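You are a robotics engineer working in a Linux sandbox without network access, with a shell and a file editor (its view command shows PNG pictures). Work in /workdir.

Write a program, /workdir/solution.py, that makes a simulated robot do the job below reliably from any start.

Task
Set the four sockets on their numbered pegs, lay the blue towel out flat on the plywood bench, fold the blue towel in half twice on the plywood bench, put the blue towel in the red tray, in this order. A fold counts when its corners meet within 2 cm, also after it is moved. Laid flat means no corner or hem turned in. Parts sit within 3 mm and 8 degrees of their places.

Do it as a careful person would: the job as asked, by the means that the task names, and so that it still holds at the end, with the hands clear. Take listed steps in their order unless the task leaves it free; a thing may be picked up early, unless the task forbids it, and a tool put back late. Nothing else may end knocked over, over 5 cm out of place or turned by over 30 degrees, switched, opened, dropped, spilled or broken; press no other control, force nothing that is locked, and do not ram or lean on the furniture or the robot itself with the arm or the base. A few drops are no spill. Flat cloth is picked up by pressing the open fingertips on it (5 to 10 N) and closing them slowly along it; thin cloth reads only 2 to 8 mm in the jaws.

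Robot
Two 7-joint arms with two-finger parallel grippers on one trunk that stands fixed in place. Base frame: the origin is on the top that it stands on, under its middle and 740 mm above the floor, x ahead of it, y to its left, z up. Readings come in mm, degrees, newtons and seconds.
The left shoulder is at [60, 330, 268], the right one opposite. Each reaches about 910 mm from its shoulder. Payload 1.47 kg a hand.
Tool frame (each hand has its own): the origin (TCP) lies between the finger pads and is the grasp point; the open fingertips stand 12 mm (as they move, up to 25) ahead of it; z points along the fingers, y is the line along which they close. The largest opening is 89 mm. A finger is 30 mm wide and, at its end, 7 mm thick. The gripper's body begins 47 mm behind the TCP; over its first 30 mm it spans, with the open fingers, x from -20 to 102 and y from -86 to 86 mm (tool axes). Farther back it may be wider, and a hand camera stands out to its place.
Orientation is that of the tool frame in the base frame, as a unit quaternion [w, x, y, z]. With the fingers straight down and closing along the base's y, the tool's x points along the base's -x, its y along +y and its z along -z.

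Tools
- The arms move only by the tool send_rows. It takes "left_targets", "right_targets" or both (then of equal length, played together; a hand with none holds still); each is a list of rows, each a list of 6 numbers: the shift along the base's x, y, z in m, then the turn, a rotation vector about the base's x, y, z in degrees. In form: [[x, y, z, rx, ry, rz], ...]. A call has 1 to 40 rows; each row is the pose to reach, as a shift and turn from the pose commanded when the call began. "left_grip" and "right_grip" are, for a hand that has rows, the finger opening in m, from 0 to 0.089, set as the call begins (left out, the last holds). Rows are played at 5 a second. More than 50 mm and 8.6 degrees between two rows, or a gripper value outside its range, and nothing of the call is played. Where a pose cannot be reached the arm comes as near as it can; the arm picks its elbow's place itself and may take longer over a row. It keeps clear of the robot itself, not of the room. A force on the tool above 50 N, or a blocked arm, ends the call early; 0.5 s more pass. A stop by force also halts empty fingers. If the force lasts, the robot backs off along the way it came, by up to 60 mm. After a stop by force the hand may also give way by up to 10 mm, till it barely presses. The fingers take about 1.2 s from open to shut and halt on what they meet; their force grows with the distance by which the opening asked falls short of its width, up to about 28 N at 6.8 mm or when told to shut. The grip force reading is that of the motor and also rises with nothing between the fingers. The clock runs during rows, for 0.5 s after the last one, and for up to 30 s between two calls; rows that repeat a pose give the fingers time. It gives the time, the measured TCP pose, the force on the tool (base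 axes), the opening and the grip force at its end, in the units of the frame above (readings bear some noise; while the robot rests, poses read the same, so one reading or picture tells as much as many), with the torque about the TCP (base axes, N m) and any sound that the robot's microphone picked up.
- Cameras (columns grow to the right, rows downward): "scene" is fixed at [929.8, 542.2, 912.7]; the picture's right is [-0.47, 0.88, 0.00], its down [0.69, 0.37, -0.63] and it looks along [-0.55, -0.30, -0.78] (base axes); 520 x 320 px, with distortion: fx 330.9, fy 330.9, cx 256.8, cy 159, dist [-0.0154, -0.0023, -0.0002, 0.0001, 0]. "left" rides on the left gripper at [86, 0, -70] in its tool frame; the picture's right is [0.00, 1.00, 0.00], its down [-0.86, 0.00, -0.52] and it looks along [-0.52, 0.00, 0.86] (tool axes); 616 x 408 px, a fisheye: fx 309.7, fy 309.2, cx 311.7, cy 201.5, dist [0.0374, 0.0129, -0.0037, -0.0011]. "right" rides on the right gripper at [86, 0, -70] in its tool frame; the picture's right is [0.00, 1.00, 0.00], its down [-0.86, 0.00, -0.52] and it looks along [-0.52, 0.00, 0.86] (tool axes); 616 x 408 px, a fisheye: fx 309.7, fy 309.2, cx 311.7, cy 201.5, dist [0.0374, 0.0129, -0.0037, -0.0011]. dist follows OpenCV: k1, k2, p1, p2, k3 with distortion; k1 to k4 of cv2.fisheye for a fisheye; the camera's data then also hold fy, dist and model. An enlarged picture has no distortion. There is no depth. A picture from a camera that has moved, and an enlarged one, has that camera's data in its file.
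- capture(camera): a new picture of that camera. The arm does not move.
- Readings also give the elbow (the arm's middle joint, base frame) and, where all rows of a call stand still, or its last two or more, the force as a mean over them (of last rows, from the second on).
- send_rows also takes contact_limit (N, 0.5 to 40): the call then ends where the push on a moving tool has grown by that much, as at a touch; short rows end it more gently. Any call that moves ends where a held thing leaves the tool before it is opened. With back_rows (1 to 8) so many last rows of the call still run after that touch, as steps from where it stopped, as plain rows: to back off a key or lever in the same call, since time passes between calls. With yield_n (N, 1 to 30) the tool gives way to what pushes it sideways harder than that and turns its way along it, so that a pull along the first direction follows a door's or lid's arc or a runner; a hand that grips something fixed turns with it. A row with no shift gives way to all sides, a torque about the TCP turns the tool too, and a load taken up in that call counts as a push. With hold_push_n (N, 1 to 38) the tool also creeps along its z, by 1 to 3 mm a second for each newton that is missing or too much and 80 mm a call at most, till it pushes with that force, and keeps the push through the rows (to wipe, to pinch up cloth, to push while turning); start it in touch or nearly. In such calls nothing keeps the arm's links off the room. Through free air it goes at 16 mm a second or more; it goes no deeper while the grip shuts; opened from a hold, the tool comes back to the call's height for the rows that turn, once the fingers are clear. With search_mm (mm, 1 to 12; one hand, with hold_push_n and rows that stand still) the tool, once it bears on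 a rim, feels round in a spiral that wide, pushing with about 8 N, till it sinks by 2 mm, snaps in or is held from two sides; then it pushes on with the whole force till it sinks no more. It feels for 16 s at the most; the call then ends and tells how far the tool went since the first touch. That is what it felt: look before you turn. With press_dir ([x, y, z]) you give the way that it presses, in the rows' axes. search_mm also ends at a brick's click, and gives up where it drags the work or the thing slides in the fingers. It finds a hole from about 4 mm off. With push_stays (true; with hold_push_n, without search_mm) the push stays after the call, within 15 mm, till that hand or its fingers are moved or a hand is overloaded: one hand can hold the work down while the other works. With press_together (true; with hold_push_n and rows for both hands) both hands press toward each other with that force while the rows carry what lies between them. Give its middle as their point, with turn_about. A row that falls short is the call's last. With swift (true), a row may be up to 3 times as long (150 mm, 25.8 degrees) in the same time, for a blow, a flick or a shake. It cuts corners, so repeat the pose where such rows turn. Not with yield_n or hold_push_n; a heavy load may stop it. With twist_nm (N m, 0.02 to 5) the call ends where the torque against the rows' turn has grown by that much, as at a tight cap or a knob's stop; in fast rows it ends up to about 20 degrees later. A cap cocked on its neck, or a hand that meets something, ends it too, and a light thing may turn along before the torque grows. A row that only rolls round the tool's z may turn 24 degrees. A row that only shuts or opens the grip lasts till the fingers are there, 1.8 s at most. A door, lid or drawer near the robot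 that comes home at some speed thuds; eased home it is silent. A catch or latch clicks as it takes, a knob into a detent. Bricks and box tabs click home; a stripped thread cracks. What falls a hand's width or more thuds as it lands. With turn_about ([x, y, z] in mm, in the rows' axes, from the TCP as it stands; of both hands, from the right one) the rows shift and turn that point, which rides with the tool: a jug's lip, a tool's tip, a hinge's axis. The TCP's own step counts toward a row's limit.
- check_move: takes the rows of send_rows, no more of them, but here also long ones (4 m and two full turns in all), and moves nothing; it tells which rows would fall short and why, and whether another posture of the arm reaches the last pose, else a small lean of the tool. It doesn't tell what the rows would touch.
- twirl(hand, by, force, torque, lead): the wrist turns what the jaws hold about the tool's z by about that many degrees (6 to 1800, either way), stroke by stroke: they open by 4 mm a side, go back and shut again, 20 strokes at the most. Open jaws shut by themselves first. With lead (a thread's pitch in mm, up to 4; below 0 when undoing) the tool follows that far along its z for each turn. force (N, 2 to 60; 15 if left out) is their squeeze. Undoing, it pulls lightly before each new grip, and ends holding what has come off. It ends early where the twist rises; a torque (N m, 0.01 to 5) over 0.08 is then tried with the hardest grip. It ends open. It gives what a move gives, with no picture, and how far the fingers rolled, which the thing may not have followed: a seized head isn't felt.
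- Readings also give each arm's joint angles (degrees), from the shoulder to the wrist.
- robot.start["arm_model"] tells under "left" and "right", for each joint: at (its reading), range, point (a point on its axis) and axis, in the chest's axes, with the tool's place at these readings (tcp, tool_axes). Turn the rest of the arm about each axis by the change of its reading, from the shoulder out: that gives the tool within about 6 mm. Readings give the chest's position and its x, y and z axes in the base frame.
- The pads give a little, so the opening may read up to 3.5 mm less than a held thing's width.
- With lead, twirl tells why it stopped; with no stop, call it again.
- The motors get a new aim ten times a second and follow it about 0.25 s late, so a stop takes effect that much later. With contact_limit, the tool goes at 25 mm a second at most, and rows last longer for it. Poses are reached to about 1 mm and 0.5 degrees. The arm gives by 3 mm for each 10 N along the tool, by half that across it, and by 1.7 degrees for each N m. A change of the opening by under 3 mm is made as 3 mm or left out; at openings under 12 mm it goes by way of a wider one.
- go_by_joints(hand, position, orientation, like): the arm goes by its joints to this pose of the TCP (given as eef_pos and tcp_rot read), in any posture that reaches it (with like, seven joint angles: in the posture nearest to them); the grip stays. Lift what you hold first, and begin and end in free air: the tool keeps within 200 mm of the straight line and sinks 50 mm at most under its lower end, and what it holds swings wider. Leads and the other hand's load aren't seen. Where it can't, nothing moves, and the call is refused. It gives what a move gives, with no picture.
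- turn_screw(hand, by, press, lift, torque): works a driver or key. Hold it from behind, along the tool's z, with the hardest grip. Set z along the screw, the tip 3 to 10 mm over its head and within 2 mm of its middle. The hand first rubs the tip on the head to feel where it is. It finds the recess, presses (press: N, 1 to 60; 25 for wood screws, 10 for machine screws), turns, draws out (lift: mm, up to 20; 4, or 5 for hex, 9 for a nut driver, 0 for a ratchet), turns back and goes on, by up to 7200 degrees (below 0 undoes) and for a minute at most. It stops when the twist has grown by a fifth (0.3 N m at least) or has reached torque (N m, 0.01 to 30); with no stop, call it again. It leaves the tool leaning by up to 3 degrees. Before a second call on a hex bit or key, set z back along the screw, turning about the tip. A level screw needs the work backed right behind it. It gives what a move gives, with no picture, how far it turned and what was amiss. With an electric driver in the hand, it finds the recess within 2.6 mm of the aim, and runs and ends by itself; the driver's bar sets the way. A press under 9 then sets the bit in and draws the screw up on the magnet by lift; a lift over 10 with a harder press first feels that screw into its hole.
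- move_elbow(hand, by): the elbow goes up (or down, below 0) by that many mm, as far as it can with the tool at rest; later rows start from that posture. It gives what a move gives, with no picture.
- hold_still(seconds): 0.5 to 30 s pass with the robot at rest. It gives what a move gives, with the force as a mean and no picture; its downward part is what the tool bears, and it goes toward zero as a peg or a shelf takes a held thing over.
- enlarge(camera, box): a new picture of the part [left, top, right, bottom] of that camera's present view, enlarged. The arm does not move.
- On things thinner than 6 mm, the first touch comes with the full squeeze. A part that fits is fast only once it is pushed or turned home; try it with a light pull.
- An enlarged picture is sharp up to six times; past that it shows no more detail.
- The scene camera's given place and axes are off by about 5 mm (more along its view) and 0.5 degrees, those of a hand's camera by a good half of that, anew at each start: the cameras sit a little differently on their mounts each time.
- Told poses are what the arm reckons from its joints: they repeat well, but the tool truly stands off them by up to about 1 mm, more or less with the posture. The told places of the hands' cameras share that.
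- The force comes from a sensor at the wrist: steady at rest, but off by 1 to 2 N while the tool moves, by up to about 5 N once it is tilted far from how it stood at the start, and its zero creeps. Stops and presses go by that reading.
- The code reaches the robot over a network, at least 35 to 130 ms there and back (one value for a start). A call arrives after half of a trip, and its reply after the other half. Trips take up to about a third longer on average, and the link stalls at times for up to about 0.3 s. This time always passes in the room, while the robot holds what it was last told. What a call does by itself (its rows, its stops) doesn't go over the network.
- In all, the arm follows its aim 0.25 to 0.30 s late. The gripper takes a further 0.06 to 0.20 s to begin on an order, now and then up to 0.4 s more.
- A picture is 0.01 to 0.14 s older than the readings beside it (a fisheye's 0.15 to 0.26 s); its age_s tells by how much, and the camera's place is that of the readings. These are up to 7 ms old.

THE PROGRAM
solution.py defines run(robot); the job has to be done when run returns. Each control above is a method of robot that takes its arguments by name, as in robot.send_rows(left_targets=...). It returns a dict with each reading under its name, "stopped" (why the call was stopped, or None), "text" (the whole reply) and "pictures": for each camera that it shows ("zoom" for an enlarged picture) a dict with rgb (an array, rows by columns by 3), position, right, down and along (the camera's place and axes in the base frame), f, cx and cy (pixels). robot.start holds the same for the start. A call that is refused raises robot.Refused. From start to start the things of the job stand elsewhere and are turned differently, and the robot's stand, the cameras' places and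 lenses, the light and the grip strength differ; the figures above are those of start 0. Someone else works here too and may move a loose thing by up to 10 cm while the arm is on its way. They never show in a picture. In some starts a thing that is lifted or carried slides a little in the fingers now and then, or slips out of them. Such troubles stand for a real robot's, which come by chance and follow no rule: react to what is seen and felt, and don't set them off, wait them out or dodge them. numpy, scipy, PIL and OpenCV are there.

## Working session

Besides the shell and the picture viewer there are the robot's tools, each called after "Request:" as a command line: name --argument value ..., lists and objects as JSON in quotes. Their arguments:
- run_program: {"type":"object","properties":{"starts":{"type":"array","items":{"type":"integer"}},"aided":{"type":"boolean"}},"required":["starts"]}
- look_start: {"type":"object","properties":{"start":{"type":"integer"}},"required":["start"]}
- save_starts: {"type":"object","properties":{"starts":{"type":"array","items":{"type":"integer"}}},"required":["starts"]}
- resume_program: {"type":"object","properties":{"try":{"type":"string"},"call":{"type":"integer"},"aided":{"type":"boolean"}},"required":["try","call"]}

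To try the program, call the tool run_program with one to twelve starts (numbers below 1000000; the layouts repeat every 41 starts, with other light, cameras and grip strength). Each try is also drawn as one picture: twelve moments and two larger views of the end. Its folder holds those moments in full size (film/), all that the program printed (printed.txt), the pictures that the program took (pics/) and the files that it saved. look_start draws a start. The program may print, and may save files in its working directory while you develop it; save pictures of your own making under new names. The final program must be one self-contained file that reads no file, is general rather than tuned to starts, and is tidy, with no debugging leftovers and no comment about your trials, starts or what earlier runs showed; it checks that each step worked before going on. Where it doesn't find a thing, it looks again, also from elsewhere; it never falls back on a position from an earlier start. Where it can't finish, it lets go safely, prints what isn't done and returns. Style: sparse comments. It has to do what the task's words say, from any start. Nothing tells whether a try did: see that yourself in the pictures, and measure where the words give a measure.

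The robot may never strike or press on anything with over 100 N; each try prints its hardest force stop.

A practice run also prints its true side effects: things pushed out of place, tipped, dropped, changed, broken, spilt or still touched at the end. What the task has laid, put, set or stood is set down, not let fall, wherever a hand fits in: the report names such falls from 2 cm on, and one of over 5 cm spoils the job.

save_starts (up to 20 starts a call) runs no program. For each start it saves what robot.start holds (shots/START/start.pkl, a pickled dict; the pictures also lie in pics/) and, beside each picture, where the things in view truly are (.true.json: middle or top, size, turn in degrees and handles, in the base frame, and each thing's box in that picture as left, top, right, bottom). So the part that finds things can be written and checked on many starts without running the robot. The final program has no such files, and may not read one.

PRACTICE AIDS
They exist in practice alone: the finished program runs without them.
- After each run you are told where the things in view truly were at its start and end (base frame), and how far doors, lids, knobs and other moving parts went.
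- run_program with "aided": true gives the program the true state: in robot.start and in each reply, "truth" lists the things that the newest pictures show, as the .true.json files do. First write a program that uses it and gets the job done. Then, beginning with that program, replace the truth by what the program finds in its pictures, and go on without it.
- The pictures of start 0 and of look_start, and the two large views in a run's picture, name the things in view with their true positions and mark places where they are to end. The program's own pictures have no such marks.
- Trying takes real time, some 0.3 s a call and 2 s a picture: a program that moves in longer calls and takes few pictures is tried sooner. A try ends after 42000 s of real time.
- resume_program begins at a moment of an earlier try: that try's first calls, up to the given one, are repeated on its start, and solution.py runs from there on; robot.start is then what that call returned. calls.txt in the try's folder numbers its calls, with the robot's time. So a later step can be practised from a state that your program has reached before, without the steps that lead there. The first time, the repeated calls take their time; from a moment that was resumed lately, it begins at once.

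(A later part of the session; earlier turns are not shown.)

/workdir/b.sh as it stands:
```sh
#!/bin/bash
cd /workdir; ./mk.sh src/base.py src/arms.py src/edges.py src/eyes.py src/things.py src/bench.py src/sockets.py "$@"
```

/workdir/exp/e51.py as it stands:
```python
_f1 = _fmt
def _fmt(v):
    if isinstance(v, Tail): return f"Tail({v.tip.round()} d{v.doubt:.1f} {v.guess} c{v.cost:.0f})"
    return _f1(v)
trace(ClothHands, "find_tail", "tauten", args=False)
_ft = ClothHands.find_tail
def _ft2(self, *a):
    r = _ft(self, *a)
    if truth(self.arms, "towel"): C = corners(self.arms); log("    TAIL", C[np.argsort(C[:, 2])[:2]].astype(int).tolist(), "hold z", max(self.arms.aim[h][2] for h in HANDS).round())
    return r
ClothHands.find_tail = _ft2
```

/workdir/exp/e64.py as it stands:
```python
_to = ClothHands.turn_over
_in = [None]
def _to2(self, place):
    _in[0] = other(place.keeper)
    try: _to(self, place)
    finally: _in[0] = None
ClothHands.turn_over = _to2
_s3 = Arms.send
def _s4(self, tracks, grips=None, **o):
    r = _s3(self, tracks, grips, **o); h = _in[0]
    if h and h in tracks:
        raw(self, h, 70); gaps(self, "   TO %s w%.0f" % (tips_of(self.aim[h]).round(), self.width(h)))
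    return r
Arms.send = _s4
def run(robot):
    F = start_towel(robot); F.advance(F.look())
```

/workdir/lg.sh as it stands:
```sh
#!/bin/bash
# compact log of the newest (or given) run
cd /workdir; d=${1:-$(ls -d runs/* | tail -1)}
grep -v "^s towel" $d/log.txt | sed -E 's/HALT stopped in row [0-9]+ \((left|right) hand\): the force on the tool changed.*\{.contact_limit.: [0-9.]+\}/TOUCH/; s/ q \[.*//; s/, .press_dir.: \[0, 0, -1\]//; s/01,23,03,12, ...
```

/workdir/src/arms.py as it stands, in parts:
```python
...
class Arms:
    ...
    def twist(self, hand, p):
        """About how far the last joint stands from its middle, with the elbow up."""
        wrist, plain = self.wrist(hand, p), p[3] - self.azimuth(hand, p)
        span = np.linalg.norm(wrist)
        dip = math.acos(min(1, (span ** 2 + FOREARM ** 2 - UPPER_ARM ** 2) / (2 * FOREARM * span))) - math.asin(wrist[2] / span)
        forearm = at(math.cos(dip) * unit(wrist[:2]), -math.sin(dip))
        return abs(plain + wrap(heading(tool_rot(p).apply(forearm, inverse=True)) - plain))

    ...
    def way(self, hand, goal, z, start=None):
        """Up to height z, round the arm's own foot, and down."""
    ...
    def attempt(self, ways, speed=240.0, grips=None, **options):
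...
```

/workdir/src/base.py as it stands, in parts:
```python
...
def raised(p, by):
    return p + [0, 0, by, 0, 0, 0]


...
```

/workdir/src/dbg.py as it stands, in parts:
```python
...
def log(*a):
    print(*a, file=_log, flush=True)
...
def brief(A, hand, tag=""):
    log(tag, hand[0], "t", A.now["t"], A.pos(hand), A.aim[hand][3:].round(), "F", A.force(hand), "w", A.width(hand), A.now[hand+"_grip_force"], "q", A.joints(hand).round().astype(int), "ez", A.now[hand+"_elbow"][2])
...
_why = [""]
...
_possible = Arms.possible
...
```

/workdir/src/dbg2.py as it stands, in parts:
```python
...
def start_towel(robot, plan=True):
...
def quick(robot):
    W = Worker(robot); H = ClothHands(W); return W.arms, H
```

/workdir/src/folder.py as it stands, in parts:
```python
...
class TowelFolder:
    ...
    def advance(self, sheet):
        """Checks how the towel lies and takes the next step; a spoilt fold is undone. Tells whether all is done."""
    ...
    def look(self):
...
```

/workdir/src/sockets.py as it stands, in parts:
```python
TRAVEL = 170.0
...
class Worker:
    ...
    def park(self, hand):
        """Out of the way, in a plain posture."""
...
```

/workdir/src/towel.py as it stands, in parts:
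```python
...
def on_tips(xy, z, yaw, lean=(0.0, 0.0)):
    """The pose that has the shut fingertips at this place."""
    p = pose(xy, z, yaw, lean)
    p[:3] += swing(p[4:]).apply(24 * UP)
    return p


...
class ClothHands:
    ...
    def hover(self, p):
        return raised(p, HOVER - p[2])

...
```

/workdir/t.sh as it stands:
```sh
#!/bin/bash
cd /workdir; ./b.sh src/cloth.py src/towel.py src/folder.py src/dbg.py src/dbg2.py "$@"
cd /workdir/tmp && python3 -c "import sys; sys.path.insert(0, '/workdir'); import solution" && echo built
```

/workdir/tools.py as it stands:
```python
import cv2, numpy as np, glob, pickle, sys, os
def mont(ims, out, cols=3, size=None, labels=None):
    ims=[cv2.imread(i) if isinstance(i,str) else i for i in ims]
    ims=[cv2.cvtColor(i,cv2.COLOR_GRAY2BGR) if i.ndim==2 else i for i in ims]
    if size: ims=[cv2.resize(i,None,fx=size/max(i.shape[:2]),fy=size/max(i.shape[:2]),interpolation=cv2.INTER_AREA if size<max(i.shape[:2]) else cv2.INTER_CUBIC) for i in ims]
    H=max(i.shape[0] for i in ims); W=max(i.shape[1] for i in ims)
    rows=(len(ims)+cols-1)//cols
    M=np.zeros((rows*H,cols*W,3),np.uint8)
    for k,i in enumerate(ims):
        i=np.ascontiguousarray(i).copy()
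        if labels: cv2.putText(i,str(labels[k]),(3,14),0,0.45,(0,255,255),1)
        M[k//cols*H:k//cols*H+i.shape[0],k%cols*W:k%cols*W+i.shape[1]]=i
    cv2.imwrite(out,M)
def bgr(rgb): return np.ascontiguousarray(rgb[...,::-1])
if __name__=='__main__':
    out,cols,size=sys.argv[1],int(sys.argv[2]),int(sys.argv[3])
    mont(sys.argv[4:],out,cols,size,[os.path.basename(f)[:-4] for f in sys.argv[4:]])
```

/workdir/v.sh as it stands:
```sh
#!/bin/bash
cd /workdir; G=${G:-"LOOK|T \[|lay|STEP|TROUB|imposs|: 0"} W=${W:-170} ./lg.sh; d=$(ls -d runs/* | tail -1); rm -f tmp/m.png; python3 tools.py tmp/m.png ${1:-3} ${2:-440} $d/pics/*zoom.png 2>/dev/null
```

```bash
cd /workdir && for r in 3 0 26 1 2; do echo == $r; grep -B6 -A14 -m1 "STEP fold" runs/107_start$r/log.txt | cut -c1-230; done
```

```text
== 3
    {'left': 40, 'right': 40}  l t 329.9 [430.1 323.3  27. ] [60. -0.  0.] F [-0.5 -0.7 -0.1] w 39.6 0.0 q [  2   6  -1 150   0  24  61] ez 553.9
    {'left': 40, 'right': 40}  r t 329.9 [113.3  57.7  25.4] [69. -0.  0.] F [-0.1  0.1  3.5] w 40.3 0.2 q [-28 -25 114 143  44  34 -19] ez 523.9
[336.6 #38 cpu0.0] unwind (right, [ 200. -620.  300.  -60.    0.    0.], (-64, -32, 0, 134, 0, 78, 0)) -> None
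    {'left': 89.0}  l t 340.1 [308.2 136.7 399.8] [-45.  11. -11.] F [-0.1 -0.5 -0.4] w 88.8 0.0 q [ 34 -43   1 130   3  78 -10] ez 517.0
[341.2 #39] LOOK Sheet(area 97.3 box 461x290 hid 0 ([ 225. -165.] a90 f2) ([577. 113.] a92 f4) ([416. 337.] a92 f6) ([63. 74.] a94 f4)) misfit [13, 93, 140] faults [0.7 0.5 0.4 0.7]
 T [[414, 343, 2], [54, 74, 1], [223, -169, 2], [579, 113, 1]] 0.98 10.0 01,23,03,12,02,13: [449, 454, 283, 296, 546, 526]
[341.2 #39] STEP fold
   impossible {'left': '[394.6 -10.7  24.  -53.3   0.   -0. ]', 'right': '[249.6 182.5  27.9 -53.3 -14.3  19.2]'} every row is in reach
   impossible {'left': '[394.6 -10.7  24.  -53.3   0.   -0. ]', 'right': '[249.6 182.5  27.9 -53.3 -14.3  19.2]'} every row is in reach
   impossible {'left': '[394.6 -10.7  24.  -53.3   0.   -0. ]', 'right': '[246.7 186.3  26.5 -53.3  -7.2   9.6]'} every row is in reach
   impossible {'left': '[394.6 -10.7  24.  -53.3   0.   -0. ]', 'right': '[246.7 186.3  26.5 -53.3  -7.2   9.6]'} every row is in reach
   impossible {'left': '[394.6 -10.7  24.  -53.3   0.   -0. ]', 'right': '[248.5 183.9  24.  -53.3   0.   -0. ]'} every row is in reach
   impossible {'left': '[394.6 -10.7  24.  -53.3   0.   -0. ]', 'right': '[248.5 183.9  24.  -53.3   0.   -0. ]'} every row is in reach
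   impossible {'left': '[392.8  -8.3  26.5 -53.3  -7.2   9.6]', 'right': '[249.6 182.5  27.9 -53.3 -14.3  19.2]'} every row is in reach
   impossible {'left': '[392.8  -8.3  26.5 -53.3  -7.2   9.6]', 'right': '[249.6 182.5  27.9 -53.3 -14.3  19.2]'} every row is in reach
   impossible {'left': '[396.4 -13.1  26.5 -53.3   7.2  -9.6]', 'right': '[249.6 182.5  27.9 -53.3 -14.3  19.2]'} every row is in reach
   impossible {'left': '[396.4 -13.1  26.5 -53.3   7.2  -9.6]', 'right': '[249.6 182.5  27.9 -53.3 -14.3  19.2]'} every row is in reach
   impossible {'left': '[392.8  -8.3  26.5 -53.3  -7.2   9.6]', 'right': '[246.7 186.3  26.5 -53.3  -7.2   9.6]'} every row is in reach
   impossible {'left': '[392.8  -8.3  26.5 -53.3  -7.2   9.6]', 'right': '[246.7 186.3  26.5 -53.3  -7.2   9.6]'} every row is in reach
   impossible {'left': '[396.4 -13.1  26.5 -53.3   7.2  -9.6]', 'right': '[246.7 186.3  26.5 -53.3  -7.2   9.6]'} every row is in reach
   impossible {'left': '[396.4 -13.1  26.5 -53.3   7.2  -9.6]', 'right': '[246.7 186.3  26.5 -53.3  -7.2   9.6]'} every row is in reach
== 0
   HALT stopped in row 1 (right hand): the force on the tool changed by as much as was asked; the commanded pose now lies on the row's line, as far along as t  {'contact_limit': 4} r t 434.0 [121.6  44.3  27. ] [89. -0. -0.] F [ 0
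    {'left': 40, 'right': 40}  l t 435.4 [422.3 296.5  25.2] [-4.  0. -0.] F [ 1.2 -0.9  2.6] w 40.0 0.1 q [-58  11  60 150 -23  25  18] ez 550.0
    {'left': 40, 'right': 40}  r t 435.4 [120.2  44.5  25.7] [89. -0. -0.] F [-1.5  0.1  1.8] w 39.7 0.0 q [ 43   9  36 148 -12  25   1] ez 550.0
    {'left': 89.0}  l t 445.1 [307.6 117.  399.6] [-45.  11. -11.] F [ 1.  -0.3 -0.5] w 88.8 0.1 q [-21 -54  31 126  36  91 -39] ez 475.0
[446.1 #44] LOOK Sheet(area 97.7 box 455x291 hid 0 ([ 265. -152.] a95 f4) ([604. 126.] a83 f7) ([425. 347.] a90 f3) ([85. 64.] a100 f7)) misfit [8, 85, 129] faults [0.3 1.  0.8 0.8]
 T [[78, 63, 1], [423, 353, 1], [608, 129, 1], [263, -156, 1]] 0.98 9.0 01,23,03,12,02,13: [451, 447, 287, 291, 534, 534]
[446.1 #44] STEP fold
   impossible {'left': '[423.3   2.2  24.  -50.4   0.   -0. ]', 'right': '[264.3 193.6  24.  -50.4   0.   -0. ]'} every row is in reach
   impossible {'left': '[423.3   2.2  24.  -50.4   0.   -0. ]', 'right': '[264.3 193.6  24.  -50.4   0.   -0. ]'} every row is in reach
   impossible {'left': '[423.3   2.2  24.  -50.4   0.   -0. ]', 'right': '[262.4 195.9  26.5 -50.4  -7.6   9.2]'} every row is in reach
   impossible {'left': '[423.3   2.2  24.  -50.4   0.   -0. ]', 'right': '[262.4 195.9  26.5 -50.4  -7.6   9.2]'} every row is in reach
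   impossible {'left': '[423.3   2.2  24.  -50.4   0.   -0. ]', 'right': '[265.4 192.2  27.9 -50.4 -15.3  18.5]'} every row is in reach
   impossible {'left': '[423.3   2.2  24.  -50.4   0.   -0. ]', 'right': '[265.4 192.2  27.9 -50.4 -15.3  18.5]'} every row is in reach
   impossible {'left': '[421.4   4.5  26.5 -50.4  -7.6   9.2]', 'right': '[264.3 193.6  24.  -50.4   0.   -0. ]'} every row is in reach
   impossible {'left': '[421.4   4.5  26.5 -50.4  -7.6   9.2]', 'right': '[264.3 193.6  24.  -50.4   0.   -0. ]'} every row is in reach
   impossible {'left': '[425.3  -0.2  26.5 -50.4   7.6  -9.2]', 'right': '[264.3 193.6  24.  -50.4   0.   -0. ]'} every row is in reach
   impossible {'left': '[425.3  -0.2  26.5 -50.4   7.6  -9.2]', 'right': '[264.3 193.6  24.  -50.4   0.   -0. ]'} every row is in reach
   impossible {'left': '[421.4   4.5  26.5 -50.4  -7.6   9.2]', 'right': '[262.4 195.9  26.5 -50.4  -7.6   9.2]'} every row is in reach
   impossible {'left': '[421.4   4.5  26.5 -50.4  -7.6   9.2]', 'right': '[262.4 195.9  26.5 -50.4  -7.6   9.2]'} every row is in reach
   impossible {'left': '[425.3  -0.2  26.5 -50.4   7.6  -9.2]', 'right': '[262.4 195.9  26.5 -50.4  -7.6   9.2]'} every row is in reach
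   impossible {'left': '[425.3  -0.2  26.5 -50.4   7.6  -9.2]', 'right': '[262.4 195.9  26.5 -50.4  -7.6   9.2]'} every row is in reach
== 26
   HALT stopped in row 1 (right hand): the force on the tool changed by as much as was asked; the commanded pose now lies on the row's line, as far along as t  {'contact_limit': 4} r t 552.1 [ 345.8 -157.5   26.3] [ 4. -1. -0.] F 
    {'left': 40, 'right': 40}  l t 553.5 [594.9 140.9  25.7] [-86.  -0.   0.] F [-0.5 -0.5  3.2] w 40.0 0.0 q [ 16  34   4 105  -4  41 -64] ez 480.0
    {'left': 40, 'right': 40}  r t 553.5 [ 345.9 -157.4   25.1] [ 4. -1. -0.] F [ 0.5 -0.7  5.3] w 40.0 0.0 q [ 12   1  19 156  -1  23  28] ez 560.1
    {'left': 89.0}  l t 562.8 [327.7 117.8 399.1] [-45.  11. -11.] F [ 1.  -0.3  0.4] w 88.8 0.1 q [ 18 -39  12 126  13  77 -18] ez 528.0
[563.8 #55] LOOK Sheet(area 98.7 box 456x291 hid 0 ([ 357. -199.] a92 f4) ([646. 139.] a93 f4) ([431. 322.] a97 f5) ([145. -15.] a92 f5)) misfit [8, 82, 130] faults [0.5 0.6 0.6 0.4]
 T [[140, -16, 1], [431, 328, 6], [651, 141, 1], [356, -203, 1]] 0.99 10.0 01,23,03,12,02,13: [451, 453, 286, 289, 535, 536]
[563.8 #55] STEP fold
    {'left': 36.0}  l t 569.5 [302.1 139.5 210. ] [107.  17. -15.] F [ 1.3 -0.4  0.4] w 35.9 0.1 q [ -7 -67  41 164  53  62 106] ez 420.0
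    {'right': 36.0}  r t 576.4 [ 443.2 -115.4  189.9] [108.   0.   0.] F [ 0.3 -0.7  0.7] w 35.9 0.0 q [ 36  -3  -7 127  -1  56 -78] ez 562.9
   HALT stopped in row 6 (left hand): the arm was blocked (arm near the robot's body); the commanded pose is now the measured one   l t 582.6 [296.2 145.7  96.7] [140.  18. -16.] F [ 1.4 -0.2  0.5] w 35.9 0.0 q [ 34 -33  13 180  3
   HALT stopped in row 6 (left hand): the arm was blocked (arm near the robot's body); the commanded pose is now the measured one   r t 582.6 [488.5 -20.8  93.1] [139.   0.  -0.] F [ 0.1 -0.9 -0.5] w 35.9 0.0 q [  39   21   -4  11
[582.6 #57] TROUBLE in take: a move was cut short: stopped in row 6 (left hand): the arm was blocked (arm near the robot's body); the commanded pose is now the measured one
[582.6 #57] TROUBLE in fold: a move was cut short: stopped in row 6 (left hand): the arm was blocked (arm near the robot's body); the commanded pose is now the measured one
    {'left': 89.0}  l t 595.6 [339.6 112.9 360.2] [-13.  13. -12.] F [ 1.1 -0.2  0.4] w 88.8 0.0 q [ 54 -39 -12 134  -8  68  32] ez 526.9
[598.0 #58] LOOK Sheet(area 98.6 box 455x291 hid 0 ([645. 139.] a93 f5) ([431. 322.] a95 f5) ([145. -15.] a94 f5) ([ 358. -198.] a93 f6)) misfit [8, 83, 129] faults [0.5 0.6 0.6 0.5]
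 T [[140, -16, 1], [431, 328, 6], [651, 141, 1], [356, -203, 1]] 0.99 10.0 01,23,03,12,02,13: [451, 453, 286, 289, 535, 536]
[598.0 #58] STEP fold
   impossible {'left': '[487.6 -18.8  24.  -40.6   0.   -0. ]', 'right': '[298.6 143.2  24.  -40.6   0.   -0. ]'} every row is in reach
   impossible {'left': '[487.6 -18.8  24.  -40.6   0.   -0. ]', 'right': '[298.6 143.2  24.  -40.6   0.   -0. ]'} every row is in reach
   impossible {'left': '[487.6 -18.8  24.  -40.6   0.   -0. ]', 'right': '[296.3 145.1  26.5 -40.6  -9.1   7.8]'} every row is in reach
   impossible {'left': '[487.6 -18.8  24.  -40.6   0.   -0. ]', 'right': '[296.3 145.1  26.5 -40.6  -9.1   7.8]'} every row is in reach
== 1
    {'left': 71}  l t 359.7 [584.2 136.9  19.8] [-72.  -0.  -0.] F [-0.9  0.3  3.8] w 71.6 0.7 q [  7  35  15 107 -13  40 -43] ez 480.2
    {'left': 78}  l t 361.0 [587.9 137.8  17.6] [-72.  -0.  -0.] F [-0.9 -0.3  4.5] w 78.5 1.0 q [  7  36  15 106 -13  40 -43] ez 477.1
    {'left': 85}  l t 362.4 [591.1 139.4  15.2] [-72.  -0.  -0.] F [-0.7  0.   2.9] w 85.7 1.1 q [  6  36  14 105 -13  40 -44] ez 475.1
    {'left': 89.0}  l t 366.6 [316.2  79.7 399.1] [-30.  14.  -8.] F [ 0.   0.2 -0.3] w 88.7 0.0 q [ 10 -39  24 124  15  77   0] ez 524.9
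[367.6 #42] LOOK Sheet(area 96.6 box 455x292 hid 0 ([635. 149.] a82 f4) ([401. 305.] a94 f5) ([134. -43.] a86 f4) ([ 367. -207.] a91 f6)) misfit [15, 87, 135] faults [0.5 0.4 0.6 0.4]
 T [[639, 153, 1], [369, -211, -4], [127, -44, 1], [398, 312, 1]] 0.97 8.0 01,23,03,12,02,13: [453, 447, 289, 294, 549, 524]
[367.6 #42] STEP fold
   impossible {'left': '[482.6 -21.9  24.  -36.4   0.   -0. ]', 'right': '[282.7 125.   24.  -36.4   0.   -0. ]'} every row is in reach
   impossible {'left': '[482.6 -21.9  24.  -36.4   0.   -0. ]', 'right': '[282.7 125.   24.  -36.4   0.   -0. ]'} every row is in reach
   impossible {'left': '[482.6 -21.9  24.  -36.4   0.   -0. ]', 'right': '[280.3 126.8  26.5 -36.4  -9.7   7.1]'} every row is in reach
   impossible {'left': '[482.6 -21.9  24.  -36.4   0.   -0. ]', 'right': '[280.3 126.8  26.5 -36.4  -9.7   7.1]'} every row is in reach
   impossible {'left': '[480.2 -20.1  26.5 -36.4  -9.7   7.1]', 'right': '[282.7 125.   24.  -36.4   0.   -0. ]'} every row is in reach
   impossible {'left': '[480.2 -20.1  26.5 -36.4  -9.7   7.1]', 'right': '[282.7 125.   24.  -36.4   0.   -0. ]'} every row is in reach
   impossible {'left': '[485.  -23.6  26.5 -36.4   9.7  -7.1]', 'right': '[282.7 125.   24.  -36.4   0.   -0. ]'} every row is in reach
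   impossible {'left': '[485.  -23.6  26.5 -36.4   9.7  -7.1]', 'right': '[282.7 125.   24.  -36.4   0.   -0. ]'} every row is in reach
   impossible {'left': '[482.6 -21.9  24.  -36.4   0.   -0. ]', 'right': '[284.1 124.   27.9 -36.4 -19.3  14.2]'} every row is in reach
   impossible {'left': '[482.6 -21.9  24.  -36.4   0.   -0. ]', 'right': '[284.1 124.   27.9 -36.4 -19.3  14.2]'} every row is in reach
   impossible {'left': '[480.2 -20.1  26.5 -36.4  -9.7   7.1]', 'right': '[280.3 126.8  26.5 -36.4  -9.7   7.1]'} every row is in reach
   impossible {'left': '[480.2 -20.1  26.5 -36.4  -9.7   7.1]', 'right': '[280.3 126.8  26.5 -36.4  -9.7   7.1]'} every row is in reach
   impossible {'left': '[485.  -23.6  26.5 -36.4   9.7  -7.1]', 'right': '[280.3 126.8  26.5 -36.4  -9.7   7.1]'} every row is in reach
   impossible {'left': '[485.  -23.6  26.5 -36.4   9.7  -7.1]', 'right': '[280.3 126.8  26.5 -36.4  -9.7   7.1]'} every row is in reach
== 2
    {'right': 78}  r t 354.3 [229.2  33.6  17.3] [59.  0. -0.] F [ 0.6 -0.6  4.3] w 78.8 0.8 q [-49 -28 119 140  46  34 -27] ez 515.0
    {'right': 85}  r t 355.7 [226.   35.3  14.2] [59.  0. -0.] F [ 0.7 -1.   3.9] w 85.2 2.3 q [-49 -28 119 140  46  34 -26] ez 513.1
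[361.4 #40 cpu0.0] unwind (right, [ 200. -620.  300.  -60.    0.    0.], (-64, -32, 0, 134, 0, 78, 0)) -> None
    {'right': 89.0}  r t 365.2 [ 327.1 -150.3  400. ] [15. 15.  4.] F [-0.5  0.   0.5] w 88.8 0.1 q [-26 -57  32 126  32  89 -14] ez 467.0
[366.2 #41] LOOK Sheet(area 97.5 box 454x293 hid 0 ([ 578. -305.] a89 f4) ([473. 119.] a88 f5) ([201.  55.] a91 f3) ([ 299. -384.] a87 f4)) misfit [10, 92, 139] faults [0.4 0.4 0.5 0.5]
 T [[477, 123, 1], [581, -306, 2], [296, -388, 1], [194, 57, 1]] 0.98 12.0 01,23,03,12,02,13: [441, 457, 291, 297, 542, 531]
[366.2 #41] STEP fold
   impossible {'left': '[ 265.1 -159.    24.    13.7    0.     0. ]', 'right': '[ 505.1 -101.    24.    13.7    0.     0. ]'} every row is in reach
   impossible {'left': '[ 265.1 -159.    24.    13.7    0.     0. ]', 'right': '[ 505.1 -101.    24.    13.7    0.     0. ]'} row 7: the arm would meet the other arm; short by 213.0 mm and 8.0 deg
   impossible {'left': '[ 262.2 -159.8   26.5   13.7  -11.7   -2.9]', 'right': '[ 505.1 -101.    24.    13.7    0.     0. ]'} row 7: the arm would meet the other arm; short by 213.0 mm and 8.0 deg
   impossible {'left': '[ 262.2 -159.8   26.5   13.7  -11.7   -2.9]', 'right': '[ 505.1 -101.    24.    13.7    0.     0. ]'} row 7: the arm would meet the other arm; short by 213.0 mm and 8.0 deg
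   impossible {'left': '[ 265.1 -159.    24.    13.7    0.     0. ]', 'right': '[ 502.2 -101.7   26.5   13.7  -11.7   -2.9]'} row 7: the arm would meet the other arm; short by 213.0 mm and 8.0 deg
   impossible {'left': '[ 265.1 -159.    24.    13.7    0.     0. ]', 'right': '[ 502.2 -101.7   26.5   13.7  -11.7   -2.9]'} row 7: the arm would meet the other arm; short by 166.0 mm and 7.0 deg
   impossible {'left': '[ 265.1 -159.    24.    13.7    0.     0. ]', 'right': '[ 508.  -100.2   26.5   13.7   11.7    2.9]'} row 7: the arm would meet the other arm; short by 166.0 mm and 7.0 deg
   impossible {'left': '[ 265.1 -159.    24.    13.7    0.     0. ]', 'right': '[ 508.  -100.2   26.5   13.7   11.7    2.9]'} row 7: the arm would meet the other arm; short by 209.0 mm and 8.0 deg
   impossible {'left': '[ 266.8 -158.6   27.9   13.7  -23.3   -5.7]', 'right': '[ 505.1 -101.    24.    13.7    0.     0. ]'} row 7: the arm would meet the other arm; short by 209.0 mm and 8.0 deg
   impossible {'left': '[ 266.8 -158.6   27.9   13.7  -23.3   -5.7]', 'right': '[ 505.1 -101.    24.    13.7    0.     0. ]'} row 7: the arm would meet the other arm; short by 209.0 mm and 8.0 deg
   impossible {'left': '[ 262.2 -159.8   26.5   13.7  -11.7   -2.9]', 'right': '[ 502.2 -101.7   26.5   13.7  -11.7   -2.9]'} row 7: the arm would meet the other arm; short by 209.0 mm and 8.0 deg
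   impossible {'left': '[ 262.2 -159.8   26.5   13.7  -11.7   -2.9]', 'right': '[ 502.2 -101.7   26.5   13.7  -11.7   -2.9]'} row 7: the arm would meet the other arm; short by 206.0 mm and 9.0 deg
   impossible {'left': '[ 262.2 -159.8   26.5   13.7  -11.7   -2.9]', 'right': '[ 508.  -100.2   26.5   13.7   11.7    2.9]'} row 7: the arm would meet the other arm; short by 206.0 mm and 9.0 deg
   impossible {'left': '[ 262.2 -159.8   26.5   13.7  -11.7   -2.9]', 'right': '[ 508.  -100.2   26.5   13.7   11.7    2.9]'} row 7: the arm would meet the other arm; short by 206.0 mm and 9.0 deg
```

```bash
cd /workdir && cat > exp/e70.py <<'E'
def run(robot):
    A, H = quick(robot); W = H.worker
    W.park("right")
    for xy in ((249, 184), (296, 145), (283, 125), (230, 130), (340, 200)):
        W.park("left")
        out = []
        for yaw in range(125, 190, 8):
            p = on_tips(np.array(xy, float), 0, yaw)
            ok = _possible(A, {"left": A.way("left", H.hover(p), TRAVEL) + [p]})
            out.append((yaw, round(A.twist("left", p)), ok))
        log(xy, out, _why[0])
        good = [y for y, t, ok in out if ok]
        for yaw in sorted({min(good[-1], 141), good[-1]}) if good else ():
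            p = on_tips(np.array(xy, float), 0, yaw)
            r = A.attempt({"left": A.way("left", H.hover(p), TRAVEL) + [raised(p, 75)]}); brief(A, "left", str(r))
E
./t.sh exp/e70.py
```

```text
built
```

Request:
run_program --starts '[3]' --aided true

```text
start 3: the program ran to its end; ended at 77 s after 70 calls; force stops 0; side effects: none; picture: runs/108_start3/film.png
truly, at the start (base frame, mm): thirteen millimetre socket middle [334.0, -87.0, 19.0], turned -30.0 degrees; seventeen millimetre socket middle [231.0, 64.0, 19.0], turned 93.0 degrees; nineteen millimetre socket middle [351.0, 40.0, 19.0], turned 35.0 degrees; twenty-four millimetre socket middle [140.0, -26.0, 19.0], turned 165.0 degrees; blue towel middle [390.0, 137.0, 18.0], its own corners [[348.0, 77.0, 3.0], [497.0, 156.0, 1.0], [451.0, 201.0, 21.0], [238.0, 85.0, 1.0]], 24% lying open; plywood bench top [318.0, 247.0, 0.0], turned 45.0 degrees; red tray top [616.0, 393.0, 4.0], turned 26.0 degrees; red tray middle [616.0, 393.0, 15.0], turned 26.0 degrees
truly, at the end (base frame, mm): thirteen millimetre socket middle [334.0, -87.0, 19.0], turned -30.0 degrees; seventeen millimetre socket middle [231.0, 64.0, 19.0], turned 93.0 degrees; nineteen millimetre socket middle [351.0, 40.0, 19.0], turned 35.0 degrees; twenty-four millimetre socket middle [140.0, -26.0, 19.0], turned 165.0 degrees; blue towel middle [390.0, 137.0, 18.0], its own corners [[348.0, 77.0, 3.0], [497.0, 156.0, 1.0], [451.0, 201.0, 21.0], [238.0, 85.0, 1.0]], 24% lying open; plywood bench top [318.0, 247.0, 0.0], turned 45.0 degrees; red tray top [616.0, 393.0, 4.0], turned 26.0 degrees; red tray middle [616.0, 393.0, 15.0], turned 26.0 degrees
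```

```bash
cd /workdir && cat $(ls -d runs/* | tail -1)/log.txt | cut -c1-260
```

```text
(249, 184) [(125, 163, True), (133, 171, True), (141, 179, True), (149, 187, True), (157, 195, True), (165, 203, False), (173, 211, False), (181, 219, False), (189, 227, False)] row 6: the arm would meet the robot's body; short by 87.0 mm and 0.0 d
None l t 16.2 [249.2 183.5  99.4] [141.   0.   0.] F [-0.2 -0.2  0. ] w 88.8 0.0 q [-12 -58  57 168  52  65 140] ez 448.9
None l t 18.4 [249.3 183.8  98.9] [157.   0.   0.] F [-0.4  0.  -0.1] w 88.8 0.0 q [-15 -61  60 167  55  68 154] ez 432.0
(296, 145) [(125, 163, True), (133, 171, True), (141, 179, True), (149, 187, True), (157, 195, True), (165, 203, True), (173, 211, True), (181, 219, True), (189, 227, True)] every row is in reach
None l t 29.6 [296.4 145.2  98.8] [141.   0.   0.] F [-0.4 -0.4  0. ] w 88.8 0.0 q [-18 -37  60 158  43  51 147] ez 517.2
None l t 32.7 [296.6 145.4  98.8] [189.   0.   0.] F [-0.3 -0.4  0.1] w 88.8 0.0 q [-38 -76  74 154  69  84 175] ez 355.1
   HALT left hand out of reach, approached as far as the arm can   l t 33.6 [296.9 145.5  99.3] [189.   0.   0.] F [-0.3 -0.4  0. ] w 88.8 0.1 q [-38 -76  74 154  69  84 175] ez 354.0
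   impossible {'left': '[296.8 145.4 129.3 188.8   0.2   0.1]'} row 1: the arm would meet the robot's body; short by 4.0 mm and 0.0 de
[41.0 #0 cpu0.0] unwind (left, [200. 620. 300.  60.   0.   0.], (-64, -32, 0, 134, 0, 78, 0)) -> None
(283, 125) [(125, 168, True), (133, 176, True), (141, 184, True), (149, 192, True), (157, 200, True), (165, 208, True), (173, 216, True), (181, 224, True), (189, 232, False)] row 4: the arm would meet the robot's body; short by 12.0 mm and 3.0 d
None l t 46.8 [283.2 124.6  99.2] [141.   0.   0.] F [-0.4 -0.4 -0.1] w 88.8 0.1 q [-31 -66  73 154  65  75 135] ez 401.1
None l t 49.8 [282.7 124.8  99.5] [181.   0.   0.] F [-0.4 -0.4 -0.1] w 88.8 0.1 q [-33 -72  74 154  68  81 173] ez 371.8
[55.5 #0 cpu0.0] unwind (left, [200. 620. 300.  60.   0.   0.], (-64, -32, 0, 134, 0, 78, 0)) -> None
(230, 130) [(125, 175, True), (133, 183, True), (141, 191, True), (149, 199, True), (157, 207, False), (165, 215, False), (173, 223, False), (181, 231, False), (189, 239, False)] row 4: the arm would meet the robot's body; short by 14.0 mm and 3.0 d
LOW ELBOW left [-191.0, 181.0, 325.0] [-20.9 -82.3  70.5 160.7  69.   89.  138.3]
None l t 61.3 [230.4 129.5  99.4] [141.   0.   0.] F [-0.3 -0.4  0. ] w 88.8 0.0 q [-21 -82  70 161  69  89 138] ez 325.0
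LOW ELBOW left [-191.0, 178.0, 315.2] [-21.5 -84.2  70.8 160.7  69.8  90.7 145.7]
None l t 63.5 [230.6 129.8  99.2] [149.   0.   0.] F [-0.2 -0.2  0.1] w 88.8 0.0 q [-22 -84  71 161  70  91 146] ez 315.2
[68.7 #0 cpu0.0] unwind (left, [200. 620. 300.  60.   0.   0.], (-64, -32, 0, 134, 0, 78, 0)) -> None
(340, 200) [(125, 150, True), (133, 158, True), (141, 166, True), (149, 174, True), (157, 182, True), (165, 190, True), (173, 198, True), (181, 206, True), (189, 214, True)] every row is in reach
None l t 73.5 [339.9 199.7  99.5] [141.   0.   0.] F [-0.2 -0.3 -0.3] w 88.8 0.0 q [-51 -68  74 153  66  77 117] ez 392.9
None l t 76.7 [339.7 199.4  99.6] [189.   0.   0.] F [-0.1 -0.4 -0.1] w 88.8 0.1 q [-51 -68  74 153  66  77 165] ez 391.9
```

```bash
cd /workdir && cat > exp/e42.py <<'E'
def run(robot):
    F = start_towel(robot); A = F.arms
    for k in range(NADV):
        if F.advance(F.look()): break
NADV = 3
E
./t.sh exp/e30.py exp/e51.py exp/e63.py exp/e42.py
```

```text
built
```

Request:
resume_program --try "107_start3" --call 225 --aided true

```text
start 3: the program ran to its end; ended at 886 s after 355 calls; force stops 0; side effects: none; picture: runs/109_start3/film.png
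truly, at the start (base frame, mm): thirteen millimetre socket middle [334.0, -87.0, 19.0], turned -30.0 degrees; seventeen millimetre socket middle [231.0, 64.0, 19.0], turned 93.0 degrees; nineteen millimetre socket middle [351.0, 40.0, 19.0], turned 35.0 degrees; twenty-four millimetre socket middle [140.0, -26.0, 19.0], turned 165.0 degrees; blue towel middle [390.0, 137.0, 18.0], its own corners [[348.0, 77.0, 3.0], [497.0, 156.0, 1.0], [451.0, 201.0, 21.0], [238.0, 85.0, 1.0]], 24% lying open; plywood bench top [318.0, 247.0, 0.0], turned 45.0 degrees; red tray top [616.0, 393.0, 4.0], turned 26.0 degrees; red tray middle [616.0, 393.0, 15.0], turned 26.0 degrees
truly, at the end (base frame, mm): thirteen millimetre socket middle [189.0, -191.0, 31.0], turned -46.0 degrees; seventeen millimetre socket middle [151.0, -154.0, 31.0], turned 135.0 degrees; nineteen millimetre socket middle [114.0, -117.0, 31.0], turned 45.0 degrees; twenty-four millimetre socket middle [77.0, -81.0, 31.0], turned 136.0 degrees; blue towel middle [292.0, 117.0, 2.0], its own corners [[335.0, -151.0, 1.0], [37.0, 183.0, 8.0], [245.0, 386.0, 1.0], [546.0, 44.0, 1.0]], 98% lying open; plywood bench top [318.0, 247.0, 0.0], turned 45.0 degrees; red tray top [616.0, 393.0, 4.0], turned 26.0 degrees
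```

```bash
cd /workdir; G="LOOK|T \[|lay|STEP|TROUB|imposs|REL|pairs|HALT [^s]|blocked" ./v.sh 3 440
```

```text
[356.6 #3] LOOK Sheet(area 97.4 box 459x291 hid 0 ([576. 112.] a92 f5) ([416. 337.] a94 f6) ([62. 74.] a93 f4) ([ 224. -163.] a87 f4)) misfit [14, 94, 140] faults [0.9 0.
 T [[414, 343, 2], [54, 74, 1], [223, -169, 2], [579, 113, 1]] 0.98 10.0 [449, 454, 283, 296, 546, 526]
[356.6 #3] STEP fold
 HANG T [[244, 216, 31], [241, 204, 33], [399, -42, 30], [390, -26, 31]] 0.05 258.0 [13, 18, 283, 292, 301, 274]
[402.0 #5 cpu0.7] lay -> Over(left skew 20 edge [515. -54.] near [546. -86.] far [ 281. -209.])
 pairs planned [545.9 -85.5] [ 281.2 -208.9]
 PEEK T [[536, -76, -30], [528, -75, -36], [271, -209, 1], [283, -205, 3]] 0.5 21.0 [10, 13, 286, 292, 298, 280]
 find_pairs T [[536, -76, -30], [528, -75, -36], [271, -209, 1], [283, -205, 3]] 0.5 21.0 [10, 13, 286, 292, 298, 280]
 pairs found [537.1 -80.6] [ 272.4 -207.5]
 REL once near [[1.0, 5.0], [-6.0, 9.0]] far [[-2.0, -1.0], [11.0, -2.0]]
 turn_over T [[248, -196, 1], [379, -70, 43], [278, -210, 1], [288, -206, 3]] 0.28 43.0 [187, 11, 41, 178, 33, 168]
 REL (out,n) nearUp nearLow farLow farUp [[-56, 10], [125, 32], [-40, -20], [-29, -22]] MAX 187
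[452.1 #7] LOOK Sheet(area 26.4 box 233x180 hid 0 ([ 283. -206.] a121 f13) ([ 402. -140.] a108 f10) ([388. -67.] a141 f22) ([299. 53.] a94 f4) ([173. -13.] a92 f3) ([ 246
 T [[248, -196, 1], [379, -70, 43], [278, -210, 1], [288, -206, 3]] 0.28 43.0 [187, 11, 41, 178, 33, 168]
 REL (out,n) nearUp nearLow farLow farUp [[-56, 10], [125, 32], [-40, -20], [-29, -22]] MAX 187
[468.4 #8] STEP gather
[468.4 #8] STEP catch
[603.7 #30] STEP catch
[686.1 #38] STEP catch
[748.4 #45] STEP catch
[796.4 #48 cpu0.6] lay -> Land([440. 340.] 100 n [1. 0.2])
[796.4 #48] STEP take_peak
 PEEK T [[488, 67, 29], [231, 409, 11], [411, 605, 11], [298, 191, 6]] 0.53 51.0 [428, 429, 228, 266, 544, 228]
 HANG T [[490, 63, 332], [240, 415, 289], [232, 445, 83], [494, 83, 103]] 0.19 353.0 [434, 447, 230, 208, 524, 458]
[835.0 #50 cpu0.9] lay -> Land([240. 40.] 130 n [-0.8 -0.6])
[835.0 #50] STEP unpinch
[860.5 #51] LOOK Sheet(area 94.0 box 461x286 hid 0 ([539. 40.] a89 f5) ([253. 377.] a87 f4) ([ 62. 183.] a103 f11) ([ 339. -148.] a81 f10)) misfit [25, 85, 132] faults [1
 T [[342, -151, 1], [64, 185, 14], [253, 384, 1], [546, 42, 1]] 0.95 14.0 [436, 450, 281, 275, 542, 503]
[860.5 #51] STEP flatten
```

```bash
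cd /workdir; ls runs/109_start3/pics | head -30; python3 tools.py tmp/m.png 3 500 $(ls runs/109_start3/pics/*zoom.png | head -3); sed -n '/pairs found/,/LOOK/p' runs/109_start3/log.txt | cut -c1-220
```

```text
263_scene.json
263_scene.png
264_scene.json
264_scene.png
268_left.json
268_left.png
272_left.json
272_left.png
276_left.json
276_left.png
284_left.json
284_left.png
285_right.json
285_right.png
298_scene.json
298_scene.png
299_zoom.json
299_zoom.png
309_right.json
309_right.png
310_zoom.json
310_zoom.png
328_zoom.json
328_zoom.png
334_right.json
334_right.png
338_right.json
338_right.png
353_left.json
353_left.png
   pairs found [537.1 -80.6] [ 272.4 -207.5]
   REL once near [[1.0, 5.0], [-6.0, 9.0]] far [[-2.0, -1.0], [11.0, -2.0]]
    {'right': 84}  r t 414.1 [ 504.  -124.8  171.9] [-30. -16.  37.] F [-0.4 -0.6  0. ] w 84.0 0.0 q [  2  15   7 113  40  70  18] ez 538.0
     {'contact_limit': 6} r t 423.8 [488.1 -69.5  47.7] [-125.  -25.   53.] F [-0.2 -0.5 -0.1] w 84.0 0.0 q [  5  37   6 110  57  69  96] ez 471.8
    {'right': 62}  r t 425.2 [497.3 -75.9  43.1] [-125.  -25.   53.] F [-0.2 -0.2  0.2] w 62.2 0.0 q [  4  38   6 108  56  70  96] ez 465.8
    {'right': 40}  r t 426.6 [505.4 -81.   36.9] [-125.  -25.   53.] F [-0.4 -0.7  0. ] w 40.0 0.0 q [  4  40   5 106  56  71  96] ez 457.9
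    {'right': 20}  r t 428.1 [512.6 -84.1  30. ] [-125.  -25.   53.] F [-0.4 -0.5  0. ] w 20.0 0.1 q [  4  42   5 104  55  71  96] ez 451.1
    {'right': 0}  r t 429.7 [519.  -86.6  22.8] [-125.  -25.   53.] F [-0.4 -0.3  0.2] w 8.1 21.9 q [  3  44   5 102  55  71  96] ez 443.0
    {'right': 24}  r t 438.1 [ 296.7 -187.    42.5] [ -5. -25.  53.] F [-0.1 -0.6  0.1] w 23.7 0.0 q [-21  14  16 150  51  64 -42] ez 540.2
    {'left': 30}  l t 442.3 [208.1 -10.9  35.9] [-154.    0.   -0.] F [-0.5 -1.  -0.4] w 30.3 0.1 q [-12  22  74 147 -39  34 -59] ez 535.9
s towel [[248, -196, 1], [379, -70, 43], [278, -210, 1], [288, -206, 3]] 0.28 43.0
   turn_over T [[248, -196, 1], [379, -70, 43], [278, -210, 1], [288, -206, 3]] 0.28 43.0 01,23,03,12,02,13: [187, 11, 41, 178, 33, 168]
   REL (out,n) nearUp nearLow farLow farUp [[-56, 10], [125, 32], [-40, -20], [-29, -22]] MAX 187
[448.2 #6 cpu0.0] unwind (left, [200. 620. 300.  60.   0.   0.], (-64, -32, 0, 134, 0, 78, 0)) -> None
    {'right': 89.0}  r t 450.9 [ 248.5 -113.8  270.9] [30. 14.  8.] F [-0.3 -0.5 -0.2] w 88.8 0.0 q [ -4 -71  38 152  40  79 -18] ez 402.1
[452.1 #7] LOOK Sheet(area 26.4 box 233x180 hid 0 ([ 283. -206.] a121 f13) ([ 402. -140.] a108 f10) ([388. -67.] a141 f22) ([299.  53.] a94 f4) ([173. -13.] a92 f3) ([ 246. -189.] a130 f16)) misfit [139, 56, 19] faults [
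```

View /workdir/tmp/m.png

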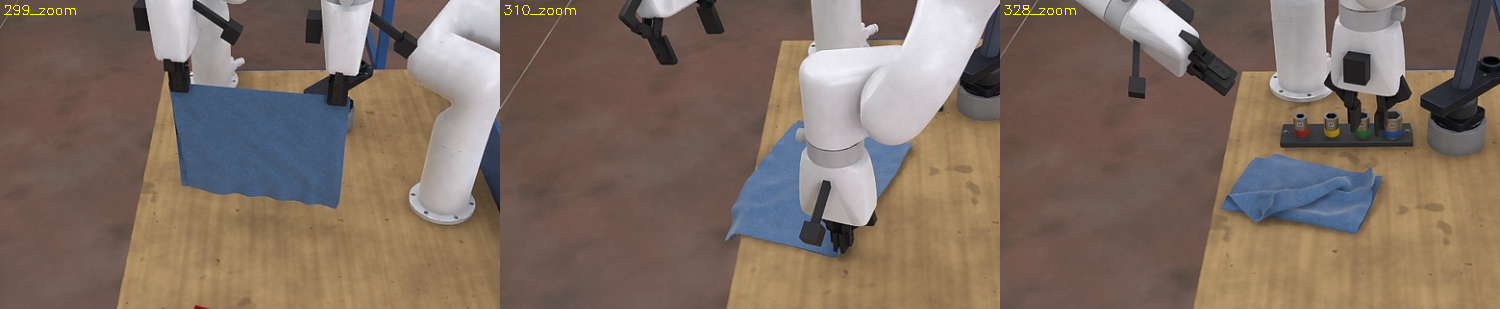

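```bash
cd /workdir && for d in runs/09[1-9]* runs/10[0-7]*; do if grep -q "turn_over T" $d/log.txt; then echo $d; grep -E "lay -> Over|find_pairs T|REL|turn_over T|pairs " $d/log.txt | uniq | cut -c1-170 | head -8; sed -n '/pairs found/,/turn_over/p' $d/log.txt | grep ": 0}" | cut -c1-120; fi; done; cat exp/e64.py | head -3; grep -n "" runs/109_start3/calls.txt | sed -n '296,330p'
```

```text
runs/102_start7
   pairs planned [586.1 -42.7] [ 333.3 -188.7]
   find_pairs T [[583, -32, -30], [573, -30, -36], [331, -194, 1], [340, -186, 3]] 0.49 21.0 01,23,03,12,02,13: [12, 12, 290, 295, 301, 283]
   pairs found [584.9 -38.2] [ 334.  -192.9]
   turn_over T [[583, -32, -30], [573, -30, -36], [331, -194, 1], [340, -186, 3]] 0.49 21.0 01,23,03,12,02,13: [12, 12, 290, 295, 301, 283]
runs/103_start7
   pairs planned [579.  -49.8] [ 326.1 -195.8]
   find_pairs T [[575, -41, -30], [565, -39, -36], [320, -199, 1], [329, -192, 3]] 0.5 21.0 01,23,03,12,02,13: [12, 12, 291, 295, 302, 284]
   pairs found [577.  -46.6] [ 324.2 -197.8]
   turn_over T [[309, -190, 1], [325, -195, 10], [324, -192, 1], [333, -185, 3]] 0.26 21.0 01,23,03,12,02,13: [19, 12, 25, 10, 15, 15]
    {'right': 0}  r t 454.8 [559.4 -56.3  19.4] [-140.  -29.   50.] F [ 0.1 -0.9  0.2] w 2.9 25.1 q [ 35  61 -37  82  80
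runs/104_start7
   pairs planned [579.  -49.8] [ 326.1 -195.8]
   find_pairs T [[575, -41, -31], [564, -39, -36], [318, -198, 1], [328, -192, 3]] 0.49 21.0 01,23,03,12,02,13: [12, 12, 291, 295, 303, 284]
   pairs found [576.  -47.1] [ 320.8 -196.1]
   turn_over T [[305, -189, 1], [321, -194, 9], [322, -192, 1], [333, -186, 3]] 0.26 29.0 01,23,03,12,02,13: [19, 13, 28, 8, 17, 16]
    {'right': 0}  r t 463.0 [558.5 -56.1  19.5] [-140.  -29.   50.] F [-0.2 -0.9  0.6] w 2.9 24.8 q [ 34  60 -36  83  79
runs/105_start7
   pairs planned [586.1 -42.7] [ 333.3 -188.7]
   find_pairs T [[588, -29, -23], [582, -12, -19], [340, -183, 1], [340, -182, 3]] 0.48 18.0 01,23,03,12,02,13: [18, 2, 293, 297, 293, 297]
   pairs found [590.9 -35.4] [ 342.  -181.9]
   REL once near [[1.0, 7.0], [4.0, 25.0]] far [[-2.0, 0.0], [-2.0, 1.0]]
   turn_over T [[345, -185, 4], [330, -170, 11], [341, -185, 1], [341, -185, 3]] 0.26 24.0 01,23,03,12,02,13: [22, 2, 4, 21, 5, 20]
   REL (out,n) nearUp nearLow farLow farUp [[3, -6], [-1, 15], [-1, -4], [-1, -4]] MAX 22
    {'right': 0}  r t 457.4 [571.8 -41.8  18.2] [-140.  -29.   50.] F [-0.1 -0.8  0.4] w 2.5 24.7 q [ 32  62 -34  78  79
runs/106_start3
   pairs planned [586.1 -42.7] [ 333.3 -188.7]
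   find_pairs T [[574, -34, -35], [569, -43, -28], [320, -195, 1], [332, -190, 1]] 0.49 14.0 01,23,03,12,02,13: [12, 13, 290, 293, 303, 280]
   pairs found [573.5 -38.8] [ 322.  -193.9]
   REL once near [[3.0, 4.0], [-6.0, -1.0]] far [[-2.0, 0.0], [11.0, -2.0]]
   turn_over T [[574, -34, -35], [569, -43, -28], [320, -195, 1], [332, -190, 1]] 0.49 14.0 01,23,03,12,02,13: [12, 13, 290, 293, 303, 280]
runs/107_start13
   pairs planned [550.5   1.5] [344. 208.]
   find_pairs T [[529, -3, -39], [534, 7, -28], [345, 212, 6], [354, 195, 1]] 0.5 20.0 01,23,03,12,02,13: [16, 20, 267, 281, 287, 262]
   pairs found [538.8   8.7] [345.2 212.4]
   REL once near [[-2.0, 5.0], [1.0, 15.0]] far [[19.0, 6.0], [0.0, 0.0]]
   turn_over T [[285, 234, 9], [295, 236, 3], [362, 251, 5], [369, 232, 1]] 0.28 22.0 01,23,03,12,02,13: [12, 21, 84, 69, 79, 74]
    {'left': 0}  l t 512.7 [521.2  18.5  25.9] [125. -32. -32.] F [-1.2  0.3  0.5] w 2.7 10.4 q [ -9  55  38  89  11  64
runs/107_start21
   pairs planned [548.5  29.5] [ 342. -177.]
   find_pairs T [[531, 33, -37], [539, 23, -21], [340, -180, 1], [320, -116, 1]] 0.49 19.0 01,23,03,12,02,13: [20, 67, 261, 285, 289, 260]
   pairs found [543.7  23.6] [ 342.6 -177.8]
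   REL once near [[-2.0, 16.0], [-4.0, 3.0]] far [[-3.0, 0.0], [28.0, 60.0]]
   turn_over T [[327, -176, 9], [342, -178, 2], [322, -190, 1], [308, -117, 1]] 0.27 24.0 01,23,03,12,02,13: [17, 74, 62, 23, 17, 70]
   REL (out,n) nearUp nearLow farLow farUp [[-6, -9], [4, -21], [-19, -16], [20, 47]] MAX 74
   REL (out,n) nearUp nearLow farLow farUp [[-15, -42], [-7, -40], [-32, -36], [55, 119]] MAX 177
    {'right': 0}  r t 594.4 [525.1  13.9  25.7] [-125.  -32.   32.] F [-0.5 -0.7 -0.8] w 3.3 10.7 q [  9  52  18  83  30
_to = ClothHands.turn_over
_in = [None]
def _to2(self, place):
296:296 456.0 s hold_still
297:297 456.2 s capture
298:298 458.2 s send_rows
299:299 459.1 s send_rows
300:300 460.8 s send_rows
301:301 462.2 s send_rows
302:302 463.8 s send_rows
303:303 465.0 s send_rows
304:304 467.5 s send_rows
305:305 468.4 s send_rows
306:306 469.9 s send_rows
307:307 473.5 s send_rows
308:308 475.1 s hold_still
309:309 477.8 s send_rows
310:310 478.9 s hold_still
311:311 479.0 s capture
312:312 480.8 s send_rows
313:313 482.0 s send_rows
314:314 483.6 s hold_still
315:315 485.3 s send_rows
316:316 486.4 s hold_still
317:317 486.5 s capture
318:318 488.1 s send_rows
319:319 489.2 s hold_still
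320:320 489.3 s capture
321:321 490.9 s send_rows
322:322 492.0 s hold_still
323:323 492.1 s capture
324:324 495.0 s send_rows
325:325 496.6 s hold_still
326:326 497.7 s send_rows
327:327 498.8 s hold_still
328:328 498.9 s capture
329:329 500.4 s send_rows
330:330 501.6 s hold_still
```

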